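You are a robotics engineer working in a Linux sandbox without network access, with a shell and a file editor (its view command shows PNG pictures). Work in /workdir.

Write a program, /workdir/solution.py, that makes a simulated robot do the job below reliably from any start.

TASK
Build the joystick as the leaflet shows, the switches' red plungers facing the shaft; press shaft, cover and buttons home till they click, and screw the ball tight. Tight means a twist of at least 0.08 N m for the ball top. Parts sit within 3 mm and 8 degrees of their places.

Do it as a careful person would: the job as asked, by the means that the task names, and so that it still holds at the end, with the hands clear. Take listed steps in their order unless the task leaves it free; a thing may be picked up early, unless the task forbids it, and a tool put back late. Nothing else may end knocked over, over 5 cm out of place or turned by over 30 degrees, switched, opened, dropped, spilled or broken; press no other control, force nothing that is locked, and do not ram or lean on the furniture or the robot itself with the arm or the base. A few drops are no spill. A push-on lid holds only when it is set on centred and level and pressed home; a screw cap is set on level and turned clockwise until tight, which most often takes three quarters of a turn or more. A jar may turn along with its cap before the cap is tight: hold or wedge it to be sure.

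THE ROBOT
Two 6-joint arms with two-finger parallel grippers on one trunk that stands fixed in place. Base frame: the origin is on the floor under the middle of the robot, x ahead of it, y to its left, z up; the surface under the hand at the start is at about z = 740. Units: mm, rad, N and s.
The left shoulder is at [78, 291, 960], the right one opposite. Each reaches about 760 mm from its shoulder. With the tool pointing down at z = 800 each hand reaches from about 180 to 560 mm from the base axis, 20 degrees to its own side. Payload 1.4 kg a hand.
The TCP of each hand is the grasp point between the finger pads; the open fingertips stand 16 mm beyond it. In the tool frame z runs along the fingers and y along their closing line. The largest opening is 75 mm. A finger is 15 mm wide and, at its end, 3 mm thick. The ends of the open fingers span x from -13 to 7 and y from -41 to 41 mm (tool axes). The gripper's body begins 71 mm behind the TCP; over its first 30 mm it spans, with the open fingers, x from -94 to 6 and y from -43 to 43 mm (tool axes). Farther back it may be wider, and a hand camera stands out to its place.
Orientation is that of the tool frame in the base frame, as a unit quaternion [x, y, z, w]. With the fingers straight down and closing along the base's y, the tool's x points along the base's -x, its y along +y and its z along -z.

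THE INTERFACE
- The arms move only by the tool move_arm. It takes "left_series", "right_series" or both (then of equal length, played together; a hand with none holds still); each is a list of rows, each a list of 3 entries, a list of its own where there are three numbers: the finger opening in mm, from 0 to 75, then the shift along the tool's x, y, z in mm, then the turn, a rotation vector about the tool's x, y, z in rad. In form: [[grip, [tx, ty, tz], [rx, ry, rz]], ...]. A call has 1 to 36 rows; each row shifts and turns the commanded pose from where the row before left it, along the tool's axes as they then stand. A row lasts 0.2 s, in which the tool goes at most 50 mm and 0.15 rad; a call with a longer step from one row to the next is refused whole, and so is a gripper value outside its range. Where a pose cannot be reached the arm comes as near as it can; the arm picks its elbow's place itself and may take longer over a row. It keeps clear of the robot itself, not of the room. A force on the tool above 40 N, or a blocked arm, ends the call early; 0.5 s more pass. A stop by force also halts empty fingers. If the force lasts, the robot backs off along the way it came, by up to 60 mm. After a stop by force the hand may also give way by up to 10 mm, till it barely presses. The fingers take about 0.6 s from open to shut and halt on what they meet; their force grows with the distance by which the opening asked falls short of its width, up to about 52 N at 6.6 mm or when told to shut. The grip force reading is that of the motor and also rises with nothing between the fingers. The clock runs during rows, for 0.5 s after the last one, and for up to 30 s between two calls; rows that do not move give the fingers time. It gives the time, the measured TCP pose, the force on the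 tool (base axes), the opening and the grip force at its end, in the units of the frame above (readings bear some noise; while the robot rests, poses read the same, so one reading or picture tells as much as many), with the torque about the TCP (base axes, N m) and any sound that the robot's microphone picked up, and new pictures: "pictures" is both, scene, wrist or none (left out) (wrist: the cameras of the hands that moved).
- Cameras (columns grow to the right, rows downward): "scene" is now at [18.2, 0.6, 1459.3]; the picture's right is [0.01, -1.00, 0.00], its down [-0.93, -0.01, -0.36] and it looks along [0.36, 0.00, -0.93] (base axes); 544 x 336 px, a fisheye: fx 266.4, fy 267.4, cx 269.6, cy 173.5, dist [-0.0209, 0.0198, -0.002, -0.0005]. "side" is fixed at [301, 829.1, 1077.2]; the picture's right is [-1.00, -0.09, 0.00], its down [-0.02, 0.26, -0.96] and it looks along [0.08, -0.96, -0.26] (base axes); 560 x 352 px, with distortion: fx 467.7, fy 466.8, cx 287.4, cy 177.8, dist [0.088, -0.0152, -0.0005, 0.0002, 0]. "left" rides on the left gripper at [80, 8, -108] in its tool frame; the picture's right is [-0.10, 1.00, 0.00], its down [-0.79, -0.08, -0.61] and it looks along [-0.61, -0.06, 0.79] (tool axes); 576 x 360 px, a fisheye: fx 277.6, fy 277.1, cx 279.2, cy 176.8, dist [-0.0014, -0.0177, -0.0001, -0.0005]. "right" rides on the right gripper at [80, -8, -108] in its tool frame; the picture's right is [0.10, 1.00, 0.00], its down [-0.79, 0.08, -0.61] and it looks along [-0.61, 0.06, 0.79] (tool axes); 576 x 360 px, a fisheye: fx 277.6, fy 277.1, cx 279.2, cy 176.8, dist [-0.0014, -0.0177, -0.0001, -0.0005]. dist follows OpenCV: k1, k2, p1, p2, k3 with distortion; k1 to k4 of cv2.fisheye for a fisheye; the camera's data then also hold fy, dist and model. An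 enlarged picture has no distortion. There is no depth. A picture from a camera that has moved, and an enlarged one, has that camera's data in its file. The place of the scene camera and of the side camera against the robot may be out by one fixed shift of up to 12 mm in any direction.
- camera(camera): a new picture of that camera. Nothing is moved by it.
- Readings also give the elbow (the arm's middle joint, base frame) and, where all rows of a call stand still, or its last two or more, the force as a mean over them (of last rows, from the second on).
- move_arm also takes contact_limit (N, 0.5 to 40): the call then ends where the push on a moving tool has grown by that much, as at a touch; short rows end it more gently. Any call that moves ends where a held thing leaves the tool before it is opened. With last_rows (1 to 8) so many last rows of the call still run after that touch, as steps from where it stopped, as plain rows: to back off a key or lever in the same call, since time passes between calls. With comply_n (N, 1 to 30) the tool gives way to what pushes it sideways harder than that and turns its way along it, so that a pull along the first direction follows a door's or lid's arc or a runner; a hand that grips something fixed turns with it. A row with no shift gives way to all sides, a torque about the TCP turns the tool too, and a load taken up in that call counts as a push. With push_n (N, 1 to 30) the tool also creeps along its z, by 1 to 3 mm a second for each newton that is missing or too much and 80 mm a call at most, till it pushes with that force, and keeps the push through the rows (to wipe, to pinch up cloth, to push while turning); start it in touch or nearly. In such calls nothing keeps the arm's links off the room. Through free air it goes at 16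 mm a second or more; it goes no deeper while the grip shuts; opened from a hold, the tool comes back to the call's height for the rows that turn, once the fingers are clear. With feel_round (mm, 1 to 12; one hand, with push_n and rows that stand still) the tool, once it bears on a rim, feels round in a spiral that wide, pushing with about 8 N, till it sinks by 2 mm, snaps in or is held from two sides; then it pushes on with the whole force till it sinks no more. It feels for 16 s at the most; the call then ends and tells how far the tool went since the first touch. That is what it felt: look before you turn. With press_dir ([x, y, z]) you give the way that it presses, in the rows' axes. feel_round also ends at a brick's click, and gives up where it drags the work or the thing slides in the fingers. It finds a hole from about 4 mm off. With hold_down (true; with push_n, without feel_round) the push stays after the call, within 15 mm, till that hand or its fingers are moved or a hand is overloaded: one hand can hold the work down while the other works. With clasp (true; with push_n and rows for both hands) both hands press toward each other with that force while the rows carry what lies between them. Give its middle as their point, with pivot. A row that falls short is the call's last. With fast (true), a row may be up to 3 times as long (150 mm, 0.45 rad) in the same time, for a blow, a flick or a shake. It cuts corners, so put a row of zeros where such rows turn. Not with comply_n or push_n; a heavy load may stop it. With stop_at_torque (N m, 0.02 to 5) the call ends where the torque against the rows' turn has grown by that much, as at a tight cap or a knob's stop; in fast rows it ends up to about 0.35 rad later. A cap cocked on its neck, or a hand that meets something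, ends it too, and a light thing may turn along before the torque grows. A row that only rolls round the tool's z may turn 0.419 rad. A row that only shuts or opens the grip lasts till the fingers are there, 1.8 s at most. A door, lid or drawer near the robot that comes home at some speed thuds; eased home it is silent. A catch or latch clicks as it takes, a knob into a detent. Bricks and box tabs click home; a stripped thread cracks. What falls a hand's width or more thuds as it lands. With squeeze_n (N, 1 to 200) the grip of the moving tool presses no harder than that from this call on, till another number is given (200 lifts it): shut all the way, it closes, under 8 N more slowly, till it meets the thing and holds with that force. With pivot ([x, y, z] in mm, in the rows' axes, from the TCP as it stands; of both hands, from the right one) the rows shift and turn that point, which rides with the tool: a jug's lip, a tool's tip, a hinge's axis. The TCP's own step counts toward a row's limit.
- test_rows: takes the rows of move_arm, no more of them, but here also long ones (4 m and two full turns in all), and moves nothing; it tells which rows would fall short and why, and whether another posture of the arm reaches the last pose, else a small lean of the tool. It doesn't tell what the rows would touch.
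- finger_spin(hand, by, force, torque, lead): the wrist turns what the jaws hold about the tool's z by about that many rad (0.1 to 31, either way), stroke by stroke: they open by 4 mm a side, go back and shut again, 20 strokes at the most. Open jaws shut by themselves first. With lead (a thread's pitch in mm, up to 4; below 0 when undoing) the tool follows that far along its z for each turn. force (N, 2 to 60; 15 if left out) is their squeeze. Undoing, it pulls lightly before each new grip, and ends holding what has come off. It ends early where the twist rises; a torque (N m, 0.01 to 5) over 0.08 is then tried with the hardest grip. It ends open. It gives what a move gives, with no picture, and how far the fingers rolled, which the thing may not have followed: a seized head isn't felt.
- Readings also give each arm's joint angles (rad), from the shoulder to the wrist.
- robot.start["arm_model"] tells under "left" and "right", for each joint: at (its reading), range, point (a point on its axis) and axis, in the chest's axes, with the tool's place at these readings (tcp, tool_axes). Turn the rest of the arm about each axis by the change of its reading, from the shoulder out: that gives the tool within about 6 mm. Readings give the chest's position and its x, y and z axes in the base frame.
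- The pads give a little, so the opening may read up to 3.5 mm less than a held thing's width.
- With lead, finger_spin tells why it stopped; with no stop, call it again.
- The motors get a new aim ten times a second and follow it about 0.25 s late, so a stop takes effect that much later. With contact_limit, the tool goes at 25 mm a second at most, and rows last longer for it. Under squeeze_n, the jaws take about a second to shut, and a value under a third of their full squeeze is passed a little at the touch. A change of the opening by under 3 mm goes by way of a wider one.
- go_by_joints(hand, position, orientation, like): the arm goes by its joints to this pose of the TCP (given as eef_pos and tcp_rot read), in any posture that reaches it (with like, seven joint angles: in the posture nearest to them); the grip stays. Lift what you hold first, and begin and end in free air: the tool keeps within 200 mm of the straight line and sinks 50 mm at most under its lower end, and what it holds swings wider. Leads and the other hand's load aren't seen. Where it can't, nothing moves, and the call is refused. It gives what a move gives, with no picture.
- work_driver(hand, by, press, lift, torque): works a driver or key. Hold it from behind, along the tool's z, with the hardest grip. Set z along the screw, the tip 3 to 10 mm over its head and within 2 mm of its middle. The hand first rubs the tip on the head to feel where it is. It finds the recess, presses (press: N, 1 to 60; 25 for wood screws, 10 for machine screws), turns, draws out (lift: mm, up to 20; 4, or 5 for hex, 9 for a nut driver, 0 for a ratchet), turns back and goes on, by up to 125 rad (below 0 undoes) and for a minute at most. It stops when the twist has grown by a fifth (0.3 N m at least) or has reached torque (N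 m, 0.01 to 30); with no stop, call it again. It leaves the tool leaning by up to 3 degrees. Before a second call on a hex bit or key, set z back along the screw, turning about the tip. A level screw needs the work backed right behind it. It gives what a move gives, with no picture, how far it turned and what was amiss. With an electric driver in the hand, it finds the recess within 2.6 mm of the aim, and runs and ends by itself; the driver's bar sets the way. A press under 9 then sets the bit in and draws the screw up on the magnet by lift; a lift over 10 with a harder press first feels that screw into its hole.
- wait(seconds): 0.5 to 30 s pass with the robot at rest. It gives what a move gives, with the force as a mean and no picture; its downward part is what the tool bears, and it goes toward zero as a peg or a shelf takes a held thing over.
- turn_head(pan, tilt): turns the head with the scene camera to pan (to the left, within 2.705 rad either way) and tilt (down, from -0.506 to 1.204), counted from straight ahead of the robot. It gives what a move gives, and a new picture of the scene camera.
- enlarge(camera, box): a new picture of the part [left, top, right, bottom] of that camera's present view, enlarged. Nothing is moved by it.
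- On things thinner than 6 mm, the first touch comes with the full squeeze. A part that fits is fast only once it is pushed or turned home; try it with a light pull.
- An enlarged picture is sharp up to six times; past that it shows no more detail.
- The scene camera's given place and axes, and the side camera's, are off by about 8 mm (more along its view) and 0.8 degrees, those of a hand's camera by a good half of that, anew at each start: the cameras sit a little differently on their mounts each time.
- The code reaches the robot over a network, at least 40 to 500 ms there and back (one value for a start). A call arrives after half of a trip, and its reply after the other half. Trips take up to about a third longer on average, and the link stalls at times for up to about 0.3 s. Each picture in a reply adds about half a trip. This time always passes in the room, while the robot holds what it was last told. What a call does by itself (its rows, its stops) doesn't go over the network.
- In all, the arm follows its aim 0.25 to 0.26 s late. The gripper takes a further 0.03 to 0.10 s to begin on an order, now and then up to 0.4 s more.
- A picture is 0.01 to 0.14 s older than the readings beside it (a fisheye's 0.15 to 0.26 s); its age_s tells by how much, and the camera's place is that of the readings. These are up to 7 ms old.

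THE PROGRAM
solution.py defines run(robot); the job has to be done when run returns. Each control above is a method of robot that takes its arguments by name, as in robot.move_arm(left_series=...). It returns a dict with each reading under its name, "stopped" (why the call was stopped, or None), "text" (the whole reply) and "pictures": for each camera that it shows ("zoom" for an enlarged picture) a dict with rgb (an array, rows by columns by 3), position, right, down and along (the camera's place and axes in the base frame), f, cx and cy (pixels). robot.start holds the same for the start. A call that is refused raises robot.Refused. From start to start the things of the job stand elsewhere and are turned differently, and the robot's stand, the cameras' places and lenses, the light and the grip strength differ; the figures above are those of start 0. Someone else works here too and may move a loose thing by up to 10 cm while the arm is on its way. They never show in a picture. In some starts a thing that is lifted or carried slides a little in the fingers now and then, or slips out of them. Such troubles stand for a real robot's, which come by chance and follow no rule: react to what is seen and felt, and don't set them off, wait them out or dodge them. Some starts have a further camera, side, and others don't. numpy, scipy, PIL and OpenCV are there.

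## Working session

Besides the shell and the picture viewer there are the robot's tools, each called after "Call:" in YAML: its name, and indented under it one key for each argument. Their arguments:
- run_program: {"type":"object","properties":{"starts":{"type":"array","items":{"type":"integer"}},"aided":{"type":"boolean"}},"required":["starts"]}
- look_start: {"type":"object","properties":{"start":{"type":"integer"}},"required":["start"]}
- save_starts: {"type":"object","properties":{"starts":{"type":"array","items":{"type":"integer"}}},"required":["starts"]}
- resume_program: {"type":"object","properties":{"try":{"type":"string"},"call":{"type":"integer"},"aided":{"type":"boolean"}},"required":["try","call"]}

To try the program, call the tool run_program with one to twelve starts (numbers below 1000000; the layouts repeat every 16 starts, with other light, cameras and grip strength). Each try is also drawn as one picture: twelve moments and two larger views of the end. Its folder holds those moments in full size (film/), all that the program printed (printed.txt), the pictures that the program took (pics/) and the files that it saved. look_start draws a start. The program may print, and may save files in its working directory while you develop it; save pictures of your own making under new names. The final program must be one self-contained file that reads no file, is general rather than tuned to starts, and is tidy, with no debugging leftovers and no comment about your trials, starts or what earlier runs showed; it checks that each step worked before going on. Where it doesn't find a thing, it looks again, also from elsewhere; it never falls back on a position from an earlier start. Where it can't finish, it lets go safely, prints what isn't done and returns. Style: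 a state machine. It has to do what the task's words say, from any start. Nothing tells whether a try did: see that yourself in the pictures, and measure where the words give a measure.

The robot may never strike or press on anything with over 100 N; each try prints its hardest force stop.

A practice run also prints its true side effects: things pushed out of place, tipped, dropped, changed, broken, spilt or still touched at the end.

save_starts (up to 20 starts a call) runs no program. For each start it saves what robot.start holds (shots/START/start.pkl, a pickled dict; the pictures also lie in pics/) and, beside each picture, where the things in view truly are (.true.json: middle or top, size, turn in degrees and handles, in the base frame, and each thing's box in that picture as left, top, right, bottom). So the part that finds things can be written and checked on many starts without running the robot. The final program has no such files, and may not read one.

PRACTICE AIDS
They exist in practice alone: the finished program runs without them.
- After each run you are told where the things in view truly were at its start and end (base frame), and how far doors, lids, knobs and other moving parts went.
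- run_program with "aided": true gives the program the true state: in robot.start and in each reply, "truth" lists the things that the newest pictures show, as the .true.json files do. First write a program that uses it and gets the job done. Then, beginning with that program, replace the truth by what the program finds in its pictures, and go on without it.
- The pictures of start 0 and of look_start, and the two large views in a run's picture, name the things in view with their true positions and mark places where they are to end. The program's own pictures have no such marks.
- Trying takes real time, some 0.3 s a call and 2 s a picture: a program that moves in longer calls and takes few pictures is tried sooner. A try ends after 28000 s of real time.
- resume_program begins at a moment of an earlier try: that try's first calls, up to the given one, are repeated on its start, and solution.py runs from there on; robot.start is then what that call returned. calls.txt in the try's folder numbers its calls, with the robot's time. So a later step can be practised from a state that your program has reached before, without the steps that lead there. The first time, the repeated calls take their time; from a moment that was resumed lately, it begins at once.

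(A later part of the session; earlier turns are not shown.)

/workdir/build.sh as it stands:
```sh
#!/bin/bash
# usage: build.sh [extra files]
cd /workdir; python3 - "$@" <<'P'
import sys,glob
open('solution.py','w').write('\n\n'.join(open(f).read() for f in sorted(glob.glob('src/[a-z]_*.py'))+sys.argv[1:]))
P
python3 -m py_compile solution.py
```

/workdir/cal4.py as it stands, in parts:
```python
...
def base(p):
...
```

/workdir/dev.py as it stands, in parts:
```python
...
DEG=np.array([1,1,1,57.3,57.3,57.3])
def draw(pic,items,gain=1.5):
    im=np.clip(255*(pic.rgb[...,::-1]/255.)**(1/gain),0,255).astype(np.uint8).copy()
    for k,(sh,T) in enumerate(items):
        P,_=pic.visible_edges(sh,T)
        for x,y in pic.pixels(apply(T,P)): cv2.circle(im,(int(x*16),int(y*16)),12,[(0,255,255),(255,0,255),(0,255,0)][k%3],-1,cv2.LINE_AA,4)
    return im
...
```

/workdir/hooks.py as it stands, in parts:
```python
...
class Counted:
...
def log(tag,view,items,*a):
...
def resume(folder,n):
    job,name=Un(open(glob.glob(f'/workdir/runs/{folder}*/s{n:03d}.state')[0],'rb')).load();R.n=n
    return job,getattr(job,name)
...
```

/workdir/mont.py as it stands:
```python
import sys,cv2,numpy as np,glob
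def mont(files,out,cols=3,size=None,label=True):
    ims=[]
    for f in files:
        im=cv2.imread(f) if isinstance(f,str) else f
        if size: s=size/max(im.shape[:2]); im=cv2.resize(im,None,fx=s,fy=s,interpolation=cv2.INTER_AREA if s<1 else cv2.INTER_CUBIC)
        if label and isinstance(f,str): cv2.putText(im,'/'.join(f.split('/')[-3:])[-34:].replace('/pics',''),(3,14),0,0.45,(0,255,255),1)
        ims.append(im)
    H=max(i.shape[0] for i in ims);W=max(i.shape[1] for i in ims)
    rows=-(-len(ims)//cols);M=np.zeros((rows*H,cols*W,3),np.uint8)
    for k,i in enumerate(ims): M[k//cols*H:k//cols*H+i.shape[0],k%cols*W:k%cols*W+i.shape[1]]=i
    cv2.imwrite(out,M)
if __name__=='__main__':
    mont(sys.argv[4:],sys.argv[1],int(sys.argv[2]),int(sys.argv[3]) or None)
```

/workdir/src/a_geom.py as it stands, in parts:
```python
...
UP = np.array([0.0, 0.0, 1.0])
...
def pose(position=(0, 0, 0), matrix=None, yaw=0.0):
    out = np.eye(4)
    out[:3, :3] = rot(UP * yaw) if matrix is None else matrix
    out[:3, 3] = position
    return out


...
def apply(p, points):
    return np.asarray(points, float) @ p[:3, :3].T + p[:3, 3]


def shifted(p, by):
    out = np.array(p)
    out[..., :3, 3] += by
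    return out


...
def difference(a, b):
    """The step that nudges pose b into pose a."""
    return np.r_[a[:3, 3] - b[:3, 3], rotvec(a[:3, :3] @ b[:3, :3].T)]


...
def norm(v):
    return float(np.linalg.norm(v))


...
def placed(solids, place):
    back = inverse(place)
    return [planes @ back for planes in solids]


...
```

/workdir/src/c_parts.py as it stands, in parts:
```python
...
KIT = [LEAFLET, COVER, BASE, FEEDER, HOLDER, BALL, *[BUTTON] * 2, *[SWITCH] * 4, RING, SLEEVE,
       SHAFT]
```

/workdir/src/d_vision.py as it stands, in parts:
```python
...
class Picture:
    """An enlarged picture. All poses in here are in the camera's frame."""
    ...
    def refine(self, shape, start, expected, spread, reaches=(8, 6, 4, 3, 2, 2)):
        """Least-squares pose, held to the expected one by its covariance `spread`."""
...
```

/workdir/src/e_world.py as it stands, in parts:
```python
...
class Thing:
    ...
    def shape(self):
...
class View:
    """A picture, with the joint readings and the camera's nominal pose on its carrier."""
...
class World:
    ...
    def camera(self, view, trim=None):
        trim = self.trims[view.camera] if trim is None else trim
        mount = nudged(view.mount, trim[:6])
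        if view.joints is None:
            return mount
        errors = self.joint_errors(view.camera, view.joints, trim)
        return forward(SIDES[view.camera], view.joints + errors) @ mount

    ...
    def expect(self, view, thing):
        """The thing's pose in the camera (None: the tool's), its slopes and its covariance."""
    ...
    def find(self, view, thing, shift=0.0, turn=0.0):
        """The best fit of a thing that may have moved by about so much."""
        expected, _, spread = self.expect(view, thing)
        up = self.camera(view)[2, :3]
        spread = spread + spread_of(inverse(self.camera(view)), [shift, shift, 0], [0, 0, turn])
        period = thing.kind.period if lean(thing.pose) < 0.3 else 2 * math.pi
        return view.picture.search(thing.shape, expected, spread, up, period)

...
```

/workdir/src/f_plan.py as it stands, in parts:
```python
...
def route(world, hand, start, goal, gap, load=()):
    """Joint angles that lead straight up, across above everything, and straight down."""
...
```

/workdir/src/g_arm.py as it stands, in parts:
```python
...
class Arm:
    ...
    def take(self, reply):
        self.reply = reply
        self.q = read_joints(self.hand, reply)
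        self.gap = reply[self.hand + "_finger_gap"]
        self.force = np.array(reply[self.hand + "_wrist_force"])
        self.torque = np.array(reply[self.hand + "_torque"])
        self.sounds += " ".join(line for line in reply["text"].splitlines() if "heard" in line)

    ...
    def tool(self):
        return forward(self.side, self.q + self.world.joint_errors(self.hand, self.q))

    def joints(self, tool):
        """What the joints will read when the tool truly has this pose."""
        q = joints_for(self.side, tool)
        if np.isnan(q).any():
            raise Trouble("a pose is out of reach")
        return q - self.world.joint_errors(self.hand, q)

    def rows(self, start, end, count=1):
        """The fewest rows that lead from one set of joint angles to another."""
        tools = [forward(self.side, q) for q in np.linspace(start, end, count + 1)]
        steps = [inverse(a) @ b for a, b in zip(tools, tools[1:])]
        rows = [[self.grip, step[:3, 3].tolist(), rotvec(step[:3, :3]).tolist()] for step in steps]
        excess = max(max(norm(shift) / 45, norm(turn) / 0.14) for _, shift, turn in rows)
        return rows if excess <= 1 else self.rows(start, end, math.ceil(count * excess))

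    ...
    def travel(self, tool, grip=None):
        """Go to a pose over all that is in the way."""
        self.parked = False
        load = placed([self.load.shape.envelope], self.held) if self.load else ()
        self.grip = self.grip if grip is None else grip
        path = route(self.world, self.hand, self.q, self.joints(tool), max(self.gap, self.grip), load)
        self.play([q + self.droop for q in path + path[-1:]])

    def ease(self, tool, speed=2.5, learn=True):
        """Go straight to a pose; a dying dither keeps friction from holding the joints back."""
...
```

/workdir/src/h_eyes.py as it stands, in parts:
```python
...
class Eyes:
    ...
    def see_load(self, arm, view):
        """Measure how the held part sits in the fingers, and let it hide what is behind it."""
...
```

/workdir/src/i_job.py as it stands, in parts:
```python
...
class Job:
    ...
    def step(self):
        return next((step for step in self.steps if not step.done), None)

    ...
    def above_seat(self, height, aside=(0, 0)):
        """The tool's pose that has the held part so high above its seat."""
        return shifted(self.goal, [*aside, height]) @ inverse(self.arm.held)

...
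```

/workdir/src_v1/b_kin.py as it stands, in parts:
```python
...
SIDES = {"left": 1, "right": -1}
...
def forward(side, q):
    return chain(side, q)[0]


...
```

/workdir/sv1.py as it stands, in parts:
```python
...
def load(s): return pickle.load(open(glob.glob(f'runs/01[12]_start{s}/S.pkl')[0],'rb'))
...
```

View /workdir/pics/m2.png

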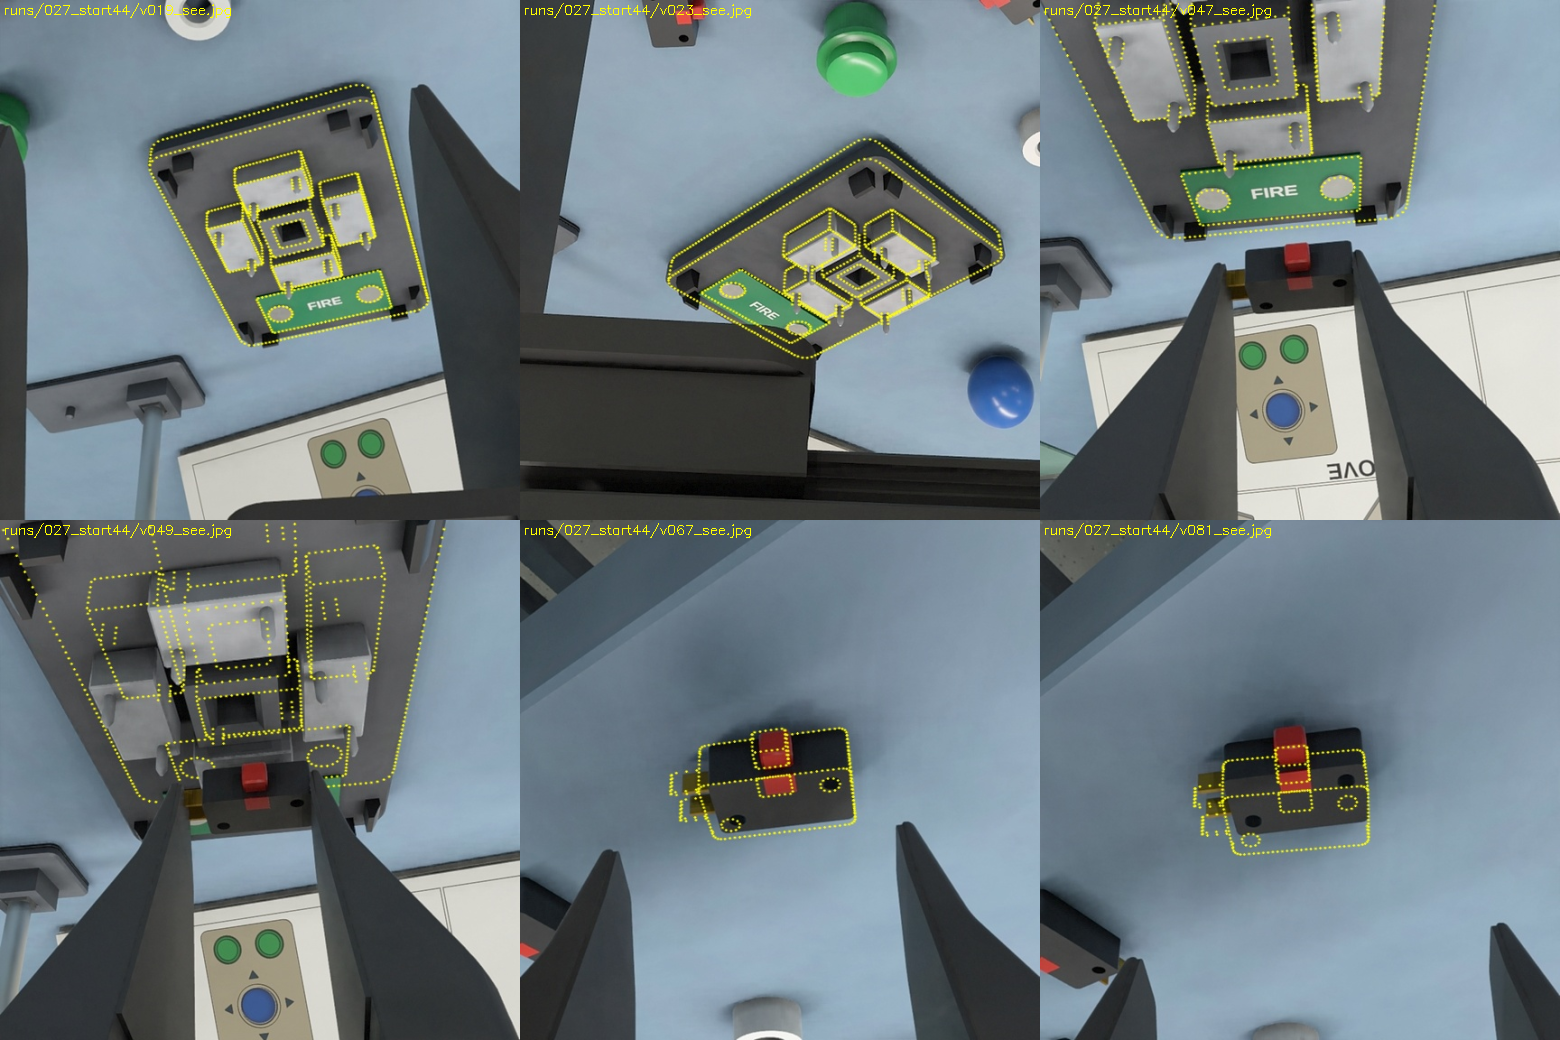

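```bash
cd /workdir && cat dev.py | head -60; cat > an8.py <<'E'
import sys,glob,pickle
from dev import *
for f in sorted(glob.glob(sys.argv[1]+'/v*.pkl')):
    d=pickle.load(open(f,'rb'))
    if d['joints'] is None: continue
    cam=forward(SIDES[d['camera']],d['joints'])@d['mount']
    e=d['read'][:3,3]-cam[:3,3]
    if norm(e)>float(sys.argv[2]): print(f.split('/')[-1],d['camera'],e.round(1),d['a'][:2])
E
for s in 44 35 37 33; do echo $s; python3 an8.py runs/027_start$s 0.5; done
```

```text
import glob,pickle,time,json,os,sys
for _f in sorted(glob.glob('/workdir/src/[a-z]_*.py')): exec(compile(open(_f).read(),_f,'exec'))
np.set_printoptions(precision=2,suppress=True,linewidth=170)
from mont import mont
DEG=np.array([1,1,1,57.3,57.3,57.3])
def draw(pic,items,gain=1.5):
    im=np.clip(255*(pic.rgb[...,::-1]/255.)**(1/gain),0,255).astype(np.uint8).copy()
    for k,(sh,T) in enumerate(items):
        P,_=pic.visible_edges(sh,T)
        for x,y in pic.pixels(apply(T,P)): cv2.circle(im,(int(x*16),int(y*16)),12,[(0,255,255),(255,0,255),(0,255,0)][k%3],-1,cv2.LINE_AA,4)
    return im
def truth_pose(t):
    y=np.radians(t['yaw']);c=np.array(t['centre'],float);c[2]=t['foot_top_z'][0]
    if t['name']=='micro switch': return pose(c,yaw=y+np.pi)@pose([2.9,-2.1,0])
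    return pose(c,yaw=y)
def log(*a): pass
44
v008_calibrate.pkl right [-0.4 -0.3 -0.2] ('right', 0.9875)
v010_calibrate.pkl right [-0.1 -0.4 -0.3] ('right', 0.9876543209876543)
v038_see.pkl left [-0.4  0.2 -0.3] ('switch', 0.9)
v061_load.pkl left [-0.3 -0.5 -0.2] ('switch', 0.8798283261802575)
v081_see.pkl left [-0.3 -0.6  0.2] ('switch', 0.33)
v093_see.pkl left [-0.1 -0.6 -0.6] ('switch', 0.27)
35
v008_calibrate.pkl right [-0.3  0.3  0.3] ('right', 1.0)
v035_see.pkl left [ 0.4  0.3 -0.3] ('base', 0.88)
v043_see.pkl left [ 0.3  0.3 -0.4] ('switch', 0.83)
v045_see.pkl left [ 0.8  0.5 -0.4] ('switch', 0.78)
v052_load.pkl left [ 0.3  0.7 -0. ] ('switch', 0.8871473354231975)
v052_see.pkl left [ 0.3  0.7 -0. ] ('base', 0.84)
v054_load.pkl left [ 0.6  0.4 -0.3] ('switch', 0.8620689655172413)
v054_see.pkl left [ 0.6  0.4 -0.3] ('base', 0.84)
v059_load.pkl left [ 0.7  0.7 -0.4] ('switch', 0.8369905956112853)
v059_see.pkl left [ 0.7  0.7 -0.4] ('base', 0.8)
v063_seated.pkl left [ 0.6  0.6 -0.5] ('switch', 0.7675840978593272)
v063_see.pkl left [ 0.6  0.6 -0.5] ('base', 0.8)
v067_see.pkl right [-0.2 -1.4 -0.1] ('switch', 0.92)
v069_see.pkl right [ 0.  -1.4 -0. ] ('switch', 0.79)
v075_load.pkl right [1.  0.7 0.1] ('switch', 0.8301886792452831)
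v075_see.pkl right [1.  0.7 0.1] ('base', 0.83)
v077_load.pkl right [ 1.6  0.  -0.3] ('switch', 0.896797153024911)
v077_see.pkl right [ 1.6  0.  -0.3] ('base', 0.79)
v082_load.pkl right [0.7 1.  0.3] ('switch', 0.9119718309859155)
v082_see.pkl right [0.7 1.  0.3] ('base', 0.8)
v086_seated.pkl right [1.  0.5 0.4] ('switch', 0.8699690402476781)
v086_see.pkl right [1.  0.5 0.4] ('base', 0.79)
v088_see.pkl right [ 0.5  0.3 -0.2] ('switch', 0.83)
v126_load.pkl right [ 0.5 -0.1 -0.3] ('switch', 0.423841059602649)
v126_see.pkl right [ 0.5 -0.1 -0.3] ('base', 0.86)
v130_load.pkl right [ 0.9 -0.1 -0.2] ('switch', 0.9111111111111111)
v130_see.pkl right [ 0.9 -0.1 -0.2] ('base', 0.75)
v134_load.pkl right [ 0.6  0.2 -0.1] ('switch', 0.8962962962962963)
v134_see.pkl right [ 0.6  0.2 -0.1] ('base', 0.77)
v136_load.pkl right [0.3 0.4 0. ] ('switch', 0.929368029739777)
v136_see.pkl right [0.3 0.4 0. ] ('base', 0.81)
v144_load.pkl right [ 0.7  0.2 -0.4] ('switch', 0.9)
v144_see.pkl right [ 0.7  0.2 -0.4] ('base', 0.74)
v146_load.pkl right [ 0.8  0.2 -0.1] ('switch', 0.9044117647058824)
v146_see.pkl right [ 0.8  0.2 -0.1] ('base', 0.81)
v151_load.pkl right [ 0.7  0.1 -0.2] ('switch', 0.8851851851851852)
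v151_see.pkl right [ 0.7  0.1 -0.2] ('base', 0.74)
v158_load.pkl right [ 0.6  0.1 -0.3] ('switch', 0.8933823529411765)
v158_see.pkl right [ 0.6  0.1 -0.3] ('base', 0.82)
v163_load.pkl right [ 0.7 -0.1 -0.3] ('switch', 0.8860294117647058)
v163_see.pkl right [ 0.7 -0.1 -0.3] ('base', 0.76)
v166_load.pkl right [ 0.8 -0.4 -0.2] ('switch', 0.8823529411764706)
v166_see.pkl right [ 0.8 -0.4 -0.2] ('base', 0.8)
v170_load.pkl right [ 0.8 -0.1 -0.1] ('switch', 0.8933823529411765)
v170_see.pkl right [ 0.8 -0.1 -0.1] ('base', 0.78)
v175_load.pkl right [ 0.6 -0.1 -0. ] ('switch', 0.8838951310861424)
v175_see.pkl right [ 0.6 -0.1 -0. ] ('base', 0.78)
v178_load.pkl right [ 0.7 -0.3 -0.2] ('switch', 0.9007352941176471)
v178_see.pkl right [ 0.7 -0.3 -0.2] ('base', 0.77)
v208_load.pkl right [ 0.4 -0.4 -0.4] ('switch', 0.8698884758364313)
v226_load.pkl left [ 0.4  0.5 -0.4] ('switch', 0.8702928870292888)
v226_see.pkl left [ 0.4  0.5 -0.4] ('base', 0.86)
v230_load.pkl left [-0.  -0.2 -0.5] ('switch', 0.8874458874458875)
v230_see.pkl left [-0.  -0.2 -0.5] ('base', 0.83)
v232_load.pkl left [ 0.6  0.6 -0.4] ('switch', 0.8908296943231441)
v232_see.pkl left [ 0.6  0.6 -0.4] ('base', 0.82)
v237_load.pkl left [ 0.3  0.3 -0.3] ('switch', 0.8471615720524017)
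v237_see.pkl left [ 0.3  0.3 -0.3] ('base', 0.71)
v241_seated.pkl left [ 0.6  0.6 -0.3] ('switch', 0.933852140077821)
v241_see.pkl left [ 0.6  0.6 -0.3] ('base', 0.74)
v245_see.pkl left [ 0.2  0.2 -0.6] ('switch', 0.68)
v252_load.pkl left [ 0.2  0.5 -0.5] ('switch', 0.46332046332046334)
v258_see.pkl left [ 0.4  0.1 -0.5] ('switch', 0.82)
v260_see.pkl left [ 0.3 -0.6 -0.2] ('switch', 0.9)
v262_see.pkl left [ 0.4 -0.4 -0.3] ('switch', 0.88)
v282_see.pkl right [ 0.3 -0.6 -0.5] ('holder', 0.91)
v284_see.pkl right [-0.1 -0.6 -0.1] ('holder', 0.91)
v294_load.pkl right [ 0.4 -0.4 -0.3] ('shaft', 0.8410596026490066)
v294_see.pkl right [ 0.4 -0.4 -0.3] ('base', 0.8)
37
v019_see.pkl left [ 0.1 -0.6 -0.1] ('base', 0.91)
v023_see.pkl right [-0.2  0.2 -0.5] ('base', 0.5)
v034_see.pkl right [-0.1  0.7 -0.5] ('base', 0.7)
v036_see.pkl right [-0.7 -0.5 -0.3] ('switch', 0.83)
v038_see.pkl right [-0.5 -0.7 -0.3] ('switch', 0.8)
v043_load.pkl right [-0.8  0.8 -0.3] ('switch', 0.8021978021978022)
v043_see.pkl right [-0.8  0.8 -0.3] ('base', 0.83)
v045_load.pkl right [-0.6  0.8 -0.5] ('switch', 0.8284671532846716)
v045_see.pkl right [-0.6  0.8 -0.5] ('base', 0.76)
v047_load.pkl right [-0.8  0.7 -0.5] ('switch', 0.8043478260869565)
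v047_see.pkl right [-0.8  0.7 -0.5] ('base', 0.78)
v052_load.pkl right [-0.5  1.1  0.1] ('switch', 0.8812949640287769)
v052_see.pkl right [-0.5  1.1  0.1] ('base', 0.76)
v056_seated.pkl right [-0.6  0.6 -0.4] ('switch', 0.8316831683168316)
v056_see.pkl right [-0.6  0.6 -0.4] ('base', 0.77)
v058_see.pkl right [-0.1  0.5 -0.4] ('switch', 0.84)
v060_see.pkl right [-0.3  0.6 -0.3] ('switch', 0.81)
v065_load.pkl right [-0.3 -0.5 -0.2] ('switch', 0.8806584362139918)
v065_see.pkl right [-0.3 -0.5 -0.2] ('base', 0.77)
v069_load.pkl right [-0.  -0.5 -0.4] ('switch', 0.8683127572016461)
v069_see.pkl right [-0.  -0.5 -0.4] ('base', 0.76)
v071_load.pkl right [-0.1 -0.3 -0.4] ('switch', 0.8688524590163934)
v071_see.pkl right [-0.1 -0.3 -0.4] ('base', 0.76)
v076_load.pkl right [-0.2 -0.1 -0.5] ('switch', 0.819672131147541)
v076_see.pkl right [-0.2 -0.1 -0.5] ('base', 0.72)
v082_see.pkl right [-0.7  0.7 -0.4] ('switch', 0.87)
v084_see.pkl right [-0.7  1.1 -0.3] ('switch', 0.8)
v090_load.pkl right [-0.7  0.3  0.1] ('switch', 0.8396624472573839)
v090_see.pkl right [-0.7  0.3  0.1] ('base', 0.8)
v092_load.pkl right [-0.6  0.7 -0.3] ('switch', 0.8178438661710037)
v092_see.pkl right [-0.6  0.7 -0.3] ('base', 0.73)
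v097_load.pkl right [-0.5  0.6 -0.2] ('switch', 0.8277310924369747)
v097_see.pkl right [-0.5  0.6 -0.2] ('base', 0.66)
v101_seated.pkl right [-0.7  0.6 -0. ] ('switch', 0.8881789137380192)
v101_see.pkl right [-0.7  0.6 -0. ] ('base', 0.68)
v103_see.pkl right [-1.3  0.8 -0.3] ('switch', 0.86)
v105_see.pkl right [-0.6  0.1 -0.1] ('switch', 0.82)
v112_load.pkl right [-0.3 -0.3 -0.6] ('switch', 0.8872727272727273)
v112_see.pkl right [-0.3 -0.3 -0.6] ('base', 0.83)
v123_seated.pkl right [-0.1 -0.5 -0.2] ('switch', 0.8661417322834646)
v123_see.pkl right [-0.1 -0.5 -0.2] ('base', 0.74)
v137_load.pkl right [ 0.2 -0.  -0.5] ('shaft', 0.8571428571428571)
v137_see.pkl right [ 0.2 -0.  -0.5] ('base', 0.78)
v148_see.pkl right [ 0.1  0.5 -0.4] ('ring', 0.91)
v163_load.pkl right [-0.3  0.6 -0.4] ('ring', 0.9032258064516129)
v163_see.pkl right [-0.3  0.6 -0.4] ('base', 0.79)
v174_see.pkl left [-0.2 -0.7  0.3] ('cover', 0.91)
v176_see.pkl left [ 0.2 -0.8  0.3] ('cover', 0.95)
v183_load.pkl left [ 0.  -0.6  0. ] ('cover', 0.9750778816199377)
v183_see.pkl left [ 0.  -0.6  0. ] ('base', 0.84)
v186_load.pkl left [ 0.2 -0.5  0.2] ('cover', 0.9616055846422339)
v186_see.pkl left [ 0.2 -0.5  0.2] ('base', 0.99)
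v202_see.pkl right [-0.   0.3 -0.4] ('button', 0.83)
v204_see.pkl right [-0.4  0.8 -0.4] ('button', 0.82)
v221_see.pkl right [-0.1  0.7 -0.1] ('button', 0.84)
v223_see.pkl right [-0.4  0.8 -0.3] ('button', 0.82)
v241_see.pkl left [ 0.4 -0.5 -0. ] ('button', 0.82)
v243_see.pkl left [ 0.  -0.5  0.3] ('button', 0.83)
33
v023_see.pkl right [-0.4  0.5  0.1] ('base', 0.89)
v053_see.pkl left [-0.5 -0.5 -0.2] ('switch', 0.89)
v055_see.pkl left [-0.2 -0.5 -0.1] ('switch', 0.79)
v062_load.pkl left [-0.8  0.4 -0.2] ('switch', 0.94)
v062_see.pkl left [-0.8  0.4 -0.2] ('base', 0.76)
v069_load.pkl left [-0.2 -0.4 -0.4] ('switch', 0.8622047244094488)
v069_see.pkl left [-0.2 -0.4 -0.4] ('base', 0.79)
v077_see.pkl right [-0.1  0.9 -0.1] ('switch', 0.85)
v079_see.pkl right [-0.3  1.  -0.1] ('switch', 0.78)
v107_seated.pkl right [-0.4  0.3  0.2] ('switch', 0.8784313725490196)
v107_see.pkl right [-0.4  0.3  0.2] ('base', 0.79)
v113_see.pkl left [-0.  -0.3 -0.5] ('switch', 0.89)
v119_load.pkl left [-0.5  0.3 -0. ] ('switch', 0.3277591973244147)
v143_load.pkl left [-0.5  0.3 -0.2] ('switch', 0.3089700996677741)
v155_load.pkl left [-1.   0.2 -0.2] ('switch', 0.31)
v167_load.pkl left [-0.8  0.4 -0. ] ('switch', 0.31333333333333335)
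v179_load.pkl left [-0.5  0.2 -0.1] ('switch', 0.3233333333333333)
v191_load.pkl left [-0.9  0.1 -0. ] ('switch', 0.2916666666666667)
v194_load.pkl left [-0.5  0.4 -0.4] ('switch', 0.37)
```

```bash
cd /workdir && cat >> dev.py <<'E'
KINDS={k.name:k for k in KIT}
class Un(pickle.Unpickler):
    def persistent_load(s,p): return KINDS[p[1]] if p[0]=='kind' else None if p[0]=='robot' else globals()[p[1]]
    def find_class(s,m,n):
        return globals()[n] if n in globals() and not m.startswith(('numpy','scipy','builtins')) else super().find_class(m,n)
def state(folder,n):
    return Un(open(glob.glob(f'/workdir/runs/{folder}*/s{n:03d}.state')[0],'rb')).load()[0]
def loadview(folder,name):
    d=pickle.load(open(glob.glob(f'/workdir/runs/{folder}*/{name}*.pkl')[0],'rb'))
    r=d['read'];pic=Picture(dict(rgb=cv2.imdecode(d['rgb'],1),f=d['f'],cx=d['centre'][0],cy=d['centre'][1],position=r[:3,3],right=r[:3,0],down=r[:3,1],along=r[:3,2]))
    pic.blockers=d['blockers']
    return View(d['camera'],pic,d['mount'],d['joints']),d
E
cat > an9.py <<'E'
from dev import *
F='027_start44'
j=state(F,45);w=j.world
print(w.trims['left'][:6],w.trims['left'][6:]*57.3, j.base.pose[:3,3])
for n in ('v019_see','v047_see','v049_see'):
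    v,d=loadview(F,n)
    fit=w.find(v,j.base,6,0.05)
    print(n,v.joints,fit.score,difference(w.camera(v)@fit.pose,j.base.pose)*DEG)
j=state(F,47);w=j.world
print(w.trims['left'][:6],w.trims['left'][6:]*57.3, j.base.pose[:3,3],j.goal[:3,3],(j.base.pose@j.seat)[:3,3])
for n in ('v019_see','v047_see','v049_see'):
    v,d=loadview(F,n)
    fit=w.find(v,j.base,6,0.05)
    print(n,v.joints,fit.score,difference(w.camera(v)@fit.pose,j.base.pose)*DEG)
E
export OMP_NUM_THREADS=1 OPENBLAS_NUM_THREADS=1; python3 an9.py; sed -n 44,51p runs/027_start44/calls.txt | cut -c1-200
```

```text
[ 1.46  1.86  0.62 -0.   -0.    0.01] [-0.57 -0.38  0.48 -2.4  -0.68  0.48 -0.9  -0.26] [594.99 117.74 740.07]
v019_see [-0.35  0.7   1.22  1.22 -0.01 -0.01] 0.8103112840466926 [-0.98  1.19  1.9   0.56  0.32  0.4 ]
v047_see [-0.33  1.27  0.52  1.03  0.1   0.2 ] 0.7050473186119873 [-8.8  -3.36 -5.34  0.42  1.15  0.49]
v049_see [-0.34  1.24  0.63  0.96  0.1   0.2 ] 0.881638846737481 [ 3.75 -6.75  6.01 -0.1   0.15  0.44]
[ 1.43  1.93  0.61 -0.   -0.    0.01] [-0.61 -0.3   0.97 -2.89 -0.62  0.53 -2.32  0.56] [588.54 113.32 740.36] [597.7  112.07 764.35] [597.58 112.22 764.32]
v019_see [-0.35  0.7   1.22  1.22 -0.01 -0.01] 0.796692607003891 [ 5.59  5.38  2.47  0.4  -0.15  0.06]
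v047_see [-0.33  1.27  0.52  1.03  0.1   0.2 ] 0.8744113029827315 [-0.3  -0.05  0.1   0.25  1.03 -0.04]
v049_see [-0.34  1.24  0.63  0.96  0.1   0.2 ] 0.327683615819209 [16.3  -0.96  0.17 -0.05 -0.27 -0.16]
44 74.1 s move_arm
45 75.6 s move_arm
46 78.3 s move_arm
47 78.5 s enlarge
48 85.3 s move_arm
49 85.4 s enlarge
50 91.9 s move_arm
51 95.6 s move_arm
```

```bash
cd /workdir && for s in 33 35 37; do awk '/^== /{st=$2} /see base/{if(st=="carry"||st=="peer"){printf "\n%s", $0; n=0} else if(st=="align"&&n<1){n++; sub(/.*\[/,"  ["); printf "%s", $0}}' runs/027_start$s/printed.txt; done; echo; cat > an9.py <<'E'
from dev import *
F='027_start44'
for n in ('v047_see','v049_see'):
    v,d=loadview(F,n)
    print(v.joints.round(4).tolist(),forward(1,v.joints)[:3,3],d['read'][:3,3],d['f'],d['centre'])
j=state(F,47);a=j.arm;print(a.aim,a.q,a.droop,a.reply['text'])
j=state(F,49);a=j.arm;print(a.aim,a.q,a.droop,a.reply['text'])
E
python3 an9.py; cat runs/027_start44/pics/*047*.json | head -c 900
```

```text
 36 see base 0.82 709 [-0.3 -0.   0.9 -0.7  0.  -0.2]  [-0.1  0.1  0.1 -0.5  0.1 -0.1]
 62 see base 0.76 706 [ 0.3  0.9 -0.2 -0.1  0.1  0.3]  [-0.2 -0.1  0.6  0.   0.2 -0.1]
 84 see base 0.82 614 [ 1.3  0.9  0.8  0.5 -0.3 -0.1]  [ 0.5  0.3  0.2  0.2 -0.2 -0.1]
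 52 see base 0.84 869 [-0.9  0.3 -2.   0.1 -0.1  0.3]  [ 0.   0.2 -0.8 -0.  -0.1  0.2]
 75 see base 0.83 655 [-1.  -2.2  0.8  0.3  0.1  0.2]  [-0.5 -0.4  0.4  0.2  0.1  0.1]
126 see base 0.86 427 [ 2.2  2.1  1.9 -0.3  0.1 -0.5]  [ 1.3 -0.3  1.3  0.2  0.  -0.1]
226 see base 0.86 652 [ 0.4  0.8 -2.1 -0.1 -0.1 -0.3]  [-0.1 -0.3 -1.2 -0.3 -0.2 -0.1]
267 see base 0.85 493 [-0.6  2.1 -0.7  0.4  0.  -0. ]  [ 0.4  1.8 -0.5  0.3  0.1  0.1]
290 see base 0.78 469 [ 1.6 -0.8  0.9 -0.2 -0.  -0.2]  [ 0.8 -0.7  0.7 -0.2 -0.1  0. ]
 43 see base 0.83 871 [-0.9  2.2  1.  -0.6 -0.   0.1]  [-0.2  0.6  0.7 -0.1  0.1 -0.1]
 65 see base 0.77 576 [ 0.1  0.3 -0.6 -0.4  0.1  0.2]  [ 0.  -0.1 -0.2 -0.3  0.  -0.1]
 90 see base 0.8 581 [-1.4  1.2 -0.2 -0.2  0.2  0.7]  [-0.7  0.3  0.1 -0.3  0.1  0.6]
112 see base 0.83 471 [ 1.7 -1.5  0.2  0.3  0.3 -0.4]  [ 0.7 -0.5  0.5  0.3  0.3 -0.1]
133 see base 0.75 551 [-0.   0.1 -0.8  0.3 -0.   0.3]  [-0.4 -0.1  0.  -0.1  0.1 -0.4]
153 see base 0.8 658 [-0.2  0.8 -1.   0.1 -0.1  0.4]  [ 0.6 -0.4 -1.   0.2 -0.1 -0.1]
183 see base 0.84 86 [-0.2 -1.2  0.4 -0.  -0.  -0.7]  [ 0.1 -0.2  0.3  0.3  0.   0.3]
228 see base 0.86 590 [ 0.2 -0.1  0.7  0.1 -0.1 -0. ]  [ 0.  -0.1  0.7 -0.  -0.1  0.1]
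[-0.3259, 1.2713, 0.515, 1.0299, 0.1009, 0.1951] [593.5  128.44 802.62] [483.1 145.9 877.6] 609.0 [279.7 344.2]
[-0.3375, 1.2432, 0.6272, 0.9562, 0.0981, 0.202] [586.42 123.21 788.1 ] [476.9 140.9 864.6] 609.0 [276.8 344.4]
[-0.33  1.27  0.53  1.03  0.09  0.19] [-0.33  1.27  0.52  1.03  0.1   0.2 ] [-0. -0. -0. -0.  0. -0.] clock: 78.3
left_eef_pos: [593.5, 128.4, 802.6]
left_tcp_rot: [0.056, 0.984, 0.006, 0.169]
left_wrist_force: [7.1, -2.7, 0.8]
left_torque: [0.05, 0.06, 0.08]
left_finger_gap: 33.0
left_finger_force: 50.4
left_joint angles: [0.325, 1.271, 0.0, 0.515, 1.03, 1.672, 0.195]
left_elbow: [319.5, 213.1, 1035.8]
right_eef_pos: [232.2, -427.4, 950.6]
right_tcp_rot: [-0.012, 1.0, -0.004, -0.002]
right_wrist_force: [1.6, -0.2, 0.9]
right_torque: [0.0, 0.04, -0.05]
right_finger_gap: 74.9
right_finger_force: 0.0
right_joint angles: [-0.522, -0.077, 0.0, 2.016, 1.201, 1.58, -0.546]
right_elbow: [59.9, -299.0, 1224.5]
left joints allow a turn about the tool's z of: [2.269, -1.92]
chest position: [0.1, -0.1, 960.0]
chest axes: [[1.0, 0.0, 0.0], [0.0, 1.0, 0.0], [0.0, 0.0, 1.0]]
head pan, tilt: [-0.002, 1.051]
[-0.34  1.25  0.62  0.96  0.09  0.2 ] [-0.34  1.24  0.63  0.96  0.1   0.2 ] [-0.  0. -0.  0. -0.  0.] clock: 85.3
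left_eef_pos: [586.4, 123.2, 788.1]
left_tcp_rot: [0.059, 0.985, 0.004, 0.164]
left_wrist_force: [-3.9, 1.4, 1.0]
left_torque: [-0.02, -0.06, -0.03]
left_finger_gap: 33.0
left_finger_force: 50.6
left_joint angles: [0.337, 1.243, 0.0, 0.627, 0.956, 1.669, 0.202]
left_elbow: [313.3, 212.7, 1047.8]
right_eef_pos: [232.1, -427.4, 950.6]
right_tcp_rot: [-0.011, 1.0, -0.004, -0.002]
right_wrist_force: [1.6, -0.6, -0.2]
right_torque: [0.01, 0.03, -0.08]
right_finger_gap: 74.9
right_finger_force: 0.1
right_joint angles: [-0.524, -0.077, 0.0, 2.016, 1.201, 1.58, -0.546]
right_elbow: [59.9, -299.0, 1224.5]
left joints allow a turn about the tool's z of: [2.269, -1.745]
chest position: [0.1, -0.1, 960.0]
chest axes: [[1.0, 0.0, 0.0], [0.0, 1.0, 0.0], [0.0, 0.0, 1.0]]
head pan, tilt: [-0.002, 1.051]
{"position": [379.3, 129.0, 844.2], "right": [-0.5417, 0.8362, 0.0859], "down": [0.4824, 0.2256, 0.8464], "along": [0.6883, 0.5, -0.5256], "f": 1337.0, "cx": 294.2, "cy": 545.7, "age_s": 0.159}
```

```bash
cd /workdir && grep -l '483.1, 145.9\|476.9, 140.9' runs/027_start44/pics/*.json | while read f; do echo $f; cat $f | cut -c1-260; echo; done; cat > an9.py <<'E'
from dev import *
F='027_start44'
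j=state(F,45);a=j.arm
j.seat=j.step.seat;j.goal=j.base.pose@j.seat
goal=a.joints(j.above_seat(j.step.clear))
load=placed([a.load.shape.envelope],a.held)
path=route(j.world,a.hand,a.q,goal,a.gap,load)
print(a.q,forward(1,a.q)[:3,3])
prev=a.aim
for q in path:
    print(q,forward(1,q)[:3,3],len(a.rows(prev,q)));prev=q
E
python3 an9.py
```

```text
runs/027_start44/pics/056_zoom.json
{"position": [483.1, 145.9, 877.6], "right": [0.1987, 0.9779, 0.0649], "down": [0.5266, -0.1624, 0.8345], "along": [0.8266, -0.1315, -0.5472], "f": 609.0, "cx": 279.7, "cy": 344.2, "age_s": 0.187}

runs/027_start44/pics/059_zoom.json
{"position": [476.9, 140.9, 864.6], "right": [0.2054, 0.9768, 0.0612], "down": [0.5332, -0.1642, 0.8299], "along": [0.8207, -0.1378, -0.5546], "f": 609.0, "cx": 276.8, "cy": 344.4, "age_s": 0.184}

[-0.3   0.75  1.66  0.58  0.32  0.92] [466.4  196.19 767.41]
[-0.3   0.72  1.65  0.62  0.32  0.92] [466.4  196.19 782.41] 1
[-0.3   0.67  1.62  0.7   0.32  0.92] [466.4  196.19 807.41] 1
[-0.33  1.28  0.48  1.07  0.09  0.19] [590.14 125.61 807.41] 6
[-0.33  1.27  0.53  1.03  0.09  0.19] [590.14 125.61 798.01] 1
```

```bash
cd /workdir && cat > go.py <<'E'
def run(robot):
    global R
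    R=Counted(robot);job,st=resume('027_start44',45)
    arm=job.arm
    job.seat=job.step.seat;job.goal=job.base.pose@job.seat
    arm.travel(job.above_seat(job.step.clear))
    def show(tag):
        view=arm.view(apply(arm.tool@arm.held,UP*3),60)
        job.eyes.see_load(arm,view)
        fit=job.world.find(view,job.base,6,0.05)
        log(tag,view,[(job.base.shape,fit)],R.clock,fit.score,difference(job.world.camera(view)@fit.pose,job.base.pose)*DEG,(arm.q*1000).round(),(arm.tool@arm.held)[:3,3],[(t['centre'],t['tilt']) for t in R.truth if 'switch' in t['name'] and t['centre'][2]>760])
    show('a');show('b')
    arm.take(R.wait(seconds=1));show('wait')
    t=arm.tool
    arm.ease(t);show('ease')
    for k in range(3):
        arm.ease(shifted(t,UP*-4*(k+1)));show('down')
    arm.ease(t);show('up')
    print(' '*3000)
E
./build.sh hooks.py go.py
```

```text
(no output)
```

Call:
resume_program:
  try: "027_start44"
  call: 45
  aided: true

```text
start 44: the program ran to its end; ended at 105 s after 15 calls; force stops 0; side effects: js switch1 is still touched; picture: runs/028_start44/film.png
truly, at the start (base frame, mm): joystick base middle [587.0, 123.0, 756.0], turned 83.0 degrees; micro switch middle [427.0, 67.0, 745.0], turned 79.0 degrees; micro switch middle [471.0, 194.0, 745.0], turned -52.0 degrees; micro switch middle [380.0, 125.0, 745.0], turned -3.0 degrees; micro switch middle [511.0, -21.0, 745.0], turned -136.0 degrees; actuator ring middle [468.0, 135.0, 746.0], turned -129.0 degrees; dust sleeve middle [443.0, -127.0, 756.0], turned -105.0 degrees; steel shaft middle [670.0, 2.0, 791.0], turned -98.0 degrees; joystick cover middle [483.0, 340.0, 764.0], turned -64.0 degrees; fire button middle [373.0, 9.0, 754.0], turned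 142.0 degrees; fire button middle [479.0, 38.0, 754.0], turned -73.0 degrees; ball top middle [606.0, 257.0, 757.0], turned 141.0 degrees; address label middle [613.0, 485.0, 815.0], turned -90.0 degrees
truly, at the end (base frame, mm): joystick base middle [587.0, 123.0, 756.0], turned 83.0 degrees; micro switch middle [427.0, 67.0, 745.0], turned 79.0 degrees; micro switch middle [589.0, 130.0, 783.0], turned -97.0 degrees; micro switch middle [380.0, 125.0, 745.0], turned -3.0 degrees; micro switch middle [511.0, -21.0, 745.0], turned -136.0 degrees; actuator ring middle [468.0, 135.0, 746.0], turned -129.0 degrees; dust sleeve middle [443.0, -127.0, 756.0], turned -105.0 degrees; steel shaft middle [670.0, 2.0, 791.0], turned -98.0 degrees; joystick cover middle [483.0, 340.0, 764.0], turned -64.0 degrees; fire button middle [373.0, 9.0, 754.0], turned 142.0 degrees; fire button middle [479.0, 38.0, 754.0], turned -73.0 degrees; ball top middle [606.0, 257.0, 757.0], turned 141.0 degrees; parts holder middle [666.0, -25.0, 748.0], turned -98.0 degrees; leaflet middle [822.0, 194.0, 873.0], turned -87.0 degrees; address label middle [613.0, 485.0, 815.0], turned -90.0 degrees; label feeder middle [657.0, 485.0, 777.0], turned -90.0 degrees
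truly, parts that move: brown mailer right front ear turns from 90 (shut) to 0 (open) degrees: -0 at the start, -0 to -0 on the way, -0 at the end; brown mailer right inner wall turns from 90 (shut) to 0 (open) degrees: 0 at the start, 0 to 0 on the way, 0 at the end; brown mailer right wall top turns from 90 (shut) to 0 (open) degrees: 0 at the start, 0 to 0 on the way, 0 at the end; brown mailer right outer wall turns from 90 (shut) to 0 (open) degrees: -0 at the start, -0 to -0 on the way, -0 at the end
```

```bash
cd /workdir && grep -v " load " runs/028_start44/printed.txt | cut -c1-230 | head -20
```

```text
 47 a 78.0 0.62 [-10.4  -2.8  -6.8   0.4   0.5   0.4] [-325. 1276.  510. 1031.  101.  194.] [608.1 120.4 793.8] [([602.0, 128.0, 800.0], 2)]
 48 b 78.0 0.92 [ 6.6 -8.2  8.6 -0.2 -0.2  0.4] [-325. 1276.  510. 1031.  101.  194.] [606.9 120.6 793.1] [([592.0, 131.0, 788.0], 1)]
 50 wait 83.1 0.92 [ 5.1 -7.7  6.9 -0.1 -0.1  0.3] [-326. 1276.  520. 1031.  101.  194.] [605.9 120.7 790.6] [([592.0, 131.0, 788.0], 1)]
 52 ease 87.7 0.91 [ 6.1 -6.6  7.1 -0.  -0.2  0.6] [-325. 1273.  530. 1029.  105.  192.] [605.1 122.1 789.7] [([590.0, 131.0, 787.0], 1)]
 54 down 92.0 0.91 [ 5.2 -6.   6.6  0.1 -0.   0.4] [-326. 1262.  564.  998.  101.  194.] [605.4 120.7 786.4] [([591.0, 129.0, 784.0], 1)]
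 56 down 96.3 0.89 [ 5.6 -5.9  6.4 -0.  -0.2  0.6] [-327. 1268.  566.  993.  105.  197.] [605.3 120.7 783.2] [([590.0, 129.0, 781.0], 1)]
 58 down 100.6 0.9 [ 5.6 -6.   6.7 -0.  -0.3  0.6] [-323. 1270.  570.  981.   98.  190.] [607.1 121.7 781.2] [([592.0, 130.0, 778.0], 1)]
 60 up 104.8 0.91 [ 6.8 -6.6  7.4  0.  -0.2  0.6] [-325. 1300.  487. 1049.   99.  192.] [605.3 121.4 786.7] [([589.0, 130.0, 783.0], 1)]
                                                                                                                                                                                                                                      
```

```bash
cd /workdir && cat > an9.py <<'E'
from dev import *
ims=[]
for F,s,n in (('027_start44',17,'v023_see'),('027_start37',17,'v023_see'),('027_start44',32,'v034_see'),('027_start37',32,'v034_see')):
    j=state(F,s);w=j.world
    v,d=loadview(F,n)
    fit=w.find(v,j.base)
    expected,_,spread=w.expect(v,j.base)
    out=[fit.score]
    for k in range(4):
        fit=v.picture.refine(j.base.shape,fit.pose,expected,spread);out.append(fit.score)
    print(F,n,np.array(out),difference(w.camera(v)@fit.pose,j.base.pose)*DEG,v.picture.faint,v.picture.focal)
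    cv2.imwrite(f'pics/t{len(ims)}.png',draw(v.picture,[(j.base.shape,fit.pose)]));ims.append(f'pics/t{len(ims)}.png')
E
python3 an9.py; python3 mont.py pics/m2.png 2 600 pics/t0.png pics/t1.png; sed -n 286,300p runs/027_start35/printed.txt | cut -c1-200; sed -n 234,248p runs/027_start37/printed.txt | cut -c1-200;  sed -n 271,292p runs/027_start37/printed.txt | cut -c1-420
```

```text
027_start44 v023_see [0.42 0.52 0.55 0.54 0.63] [-0.6  19.95  8.78  0.13 -0.75  1.13] 0.0275262612849474 991.2
027_start37 v023_see [0.86 0.88 0.88 0.88 0.88] [ -1.27 -12.13   0.26  -0.74   3.12   1.21] 0.025 578.8
027_start44 v034_see [0.61 0.73 0.72 0.72 0.72] [-9.7  14.28  5.83 -0.03 -1.29  1.07] 0.02795718796551228 996.1
027_start37 v034_see [0.7  0.88 0.88 0.88 0.88] [-12.01  -7.1    0.43  -0.56   3.04   1.26] 0.025 573.0
== lower call 296 clock 613 real 781
== release call 297 clock 616 real 785
== accept call 300 clock 622 real 790
   T ('k base', 459, 32, 756, -81, 0) ('switch', 451, 33, 769, 100, 0) ('switch', 497, 35, 769, -81, 0) ('switch', 475, 11, 769, -171, 0) ('switch', 474, 57, 769, 9, 0) (' shaft', 475, 34, 797, -82, 0
== choose call 300 clock 622 real 790
Trouble in choose: no hand can bring the ring to its place
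== recover call 300 clock 622 real 799
   T ('k base', 459, 32, 756, -81, 0) ('switch', 451, 33, 769, 100, 0) ('switch', 497, 35, 769, -81, 0) ('switch', 475, 11, 769, -171, 0) ('switch', 474, 57, 769, 9, 0) ('r ring', 341, 228, 746, 111, 
== survey call 302 clock 633 real 805
311 survey ['ring']
== look_around call 311 clock 640 real 818
315 survey ['ring']
321 survey ['ring']
327 survey []
== sight call 327 clock 662 real 844
198 plan button 1 button right (0, 0, 28) -0.0 1.43 [256.   48.4 740. ] False 0.0
== fetch call 198 clock 507 real 655
202 see button 0.83 169 [-0.9  2.   0.9  0.1  0.2  0. ]
204 see button 0.82 175 [ 0.5 -0.3  1.5 -0.   0.3 -0. ]
205 down [ 0.  -0.1  1.5  0.1 -0.3  0.3] [ 0.1  4.  -1.  -0.2  0.5  0.4]
206 down [ 0.1  0.1 -0.7 -0.1  0.  -0.2] [ 0.2  2.4  0.4 -0.7  0.6  1.8]
207 grip 27.6 21.8
Trouble in fetch: the fingers did not get the button
== recover call 207 clock 537 real 677
   T ('k base', 354, -82, 756, -90, 0) ('switch', 347, -79, 769, 89, 0) ('switch', 393, -85, 769, -90, 0) ('switch', 373, -59, 769, 0, 0) ('switch', 367, -105, 769, -180, 0) ('r ring', 370, -82, 770, 
== survey call 210 clock 545 real 682
219 survey []
== look_around call 219 clock 552 real 699
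== sight call 219 clock 552 real 699
== choose call 219 clock 552 real 699
237 plan button 2 button left (0, 0, 28) -0.0 1.54 [311.1  66.  740.1] False 0.0
== fetch call 237 clock 612 real 763
241 see button 0.82 174 [-1.8 -1.6 -1.2 -0.1  0.2 -0.1]
243 see button 0.83 172 [ 0.5  0.3 -0.5 -0.1  0.1 -0. ]
244 down [-1.3  0.3  0.4  0.2  0.3  0. ] [-1.2  2.5 -0.1 -2.4 -0.8 -1.1]
245 down [-1.1  0.8 -1.1  0.2  0.2 -0.2] [-0.8  1.3 -1.1 -2.6 -0.5  0.5]
246 grip 23.9 21.8
== carry call 247 clock 638 real 781
   ! 248 move_arm stopped in row 1 (left hand): the held thing left the tool; the commanded pose is now the measured one
Trouble in carry: stopped in row 1 (left hand): the held thing left the tool; the commanded pose is now the measured one
== recover call 248 clock 640 real 782
   T ('k base', 354, -82, 756, -90, 0) ('switch', 347, -79, 769, 89, 0) ('switch', 393, -85, 769, -90, 0) ('switch', 373, -59, 769, 0, 0) ('switch', 367, -105, 769, -180, 0) ('r ring', 370, -82, 770, 40, 0) ('sleeve', 321, -314, 756, 18, 0) (' shaft', 370, -82, 797, -91, 0) (' cover', 354, -82, 777, -90, 0) ('button', 295, 50, 754, -49, 81) ('button', 310, -104, 783, -69, 0) ('ll top', 366, -212, 757, -29, 0) (' labe
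== survey call 251 clock 648 real 786
260 survey ['button']
== look_around call 260 clock 654 real 800
264 survey ['button']
270 survey ['button']
276 survey ['button']
282 survey ['button']
== sight call 282 clock 694 real 839
== choose call 282 clock 694 real 839
Trouble in choose: no button is found
```

View /workdir/pics/m2.png

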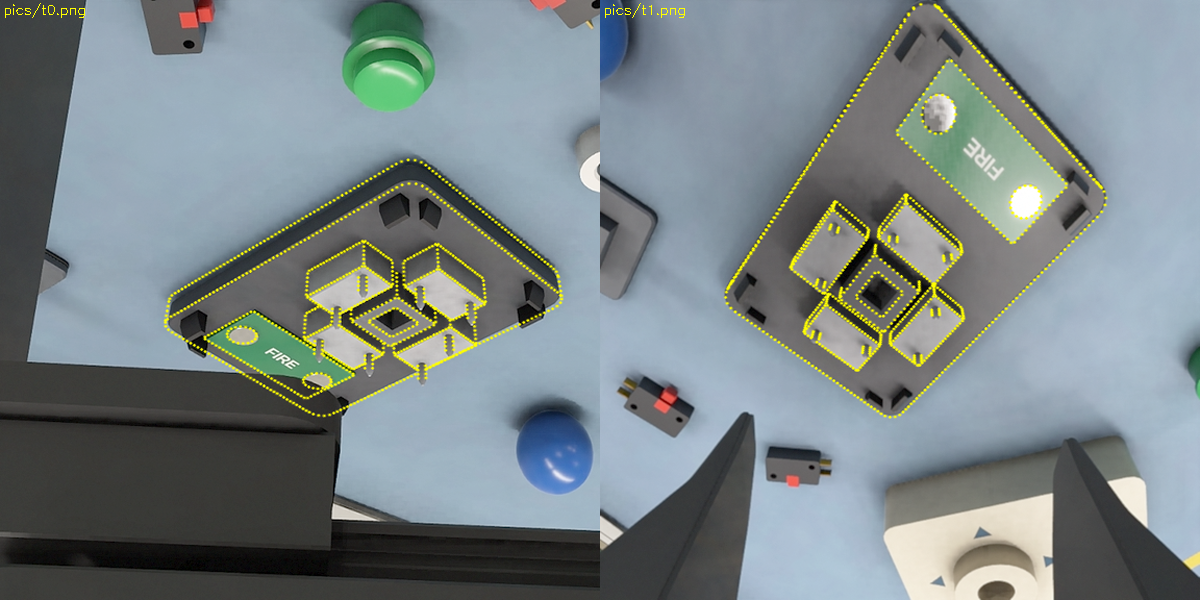

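```bash
cd /workdir && cat > an9.py <<'E'
from dev import *
j=state('027_start35',300);w=j.world
for t in w.things: print(t.kind.name,None if t.pose is None else t.pose[:3,3])
E
python3 an9.py; grep -n "survey \[" runs/027_start35/printed.txt | head -8;  python3 mont.py pics/m2.png 2 800 runs/027_start35/v017_survey.jpg runs/027_start35/v327_survey.jpg
```

```text
leaflet [808.95  11.48 740.22]
cover [454.75 229.17 739.93]
base [461.29  38.01 739.91]
label feeder [608.01 389.89 740.31]
holder [ 542.53 -154.11  739.77]
ball [603.03   4.38 740.02]
button [314.47 -99.61 740.05]
button [307.36  90.6  740.07]
switch None
switch None
switch None
switch None
ring [600.78 454.69 739.95]
sleeve [ 361.14 -160.33  739.87]
shaft None
7: 17 survey ['ring']
9: 21 survey ['ring']
10: 27 survey ['ring']
11: 33 survey []
86:106 survey ['ring']
88:110 survey ['ring']
89:116 survey ['ring']
90:122 survey []
```

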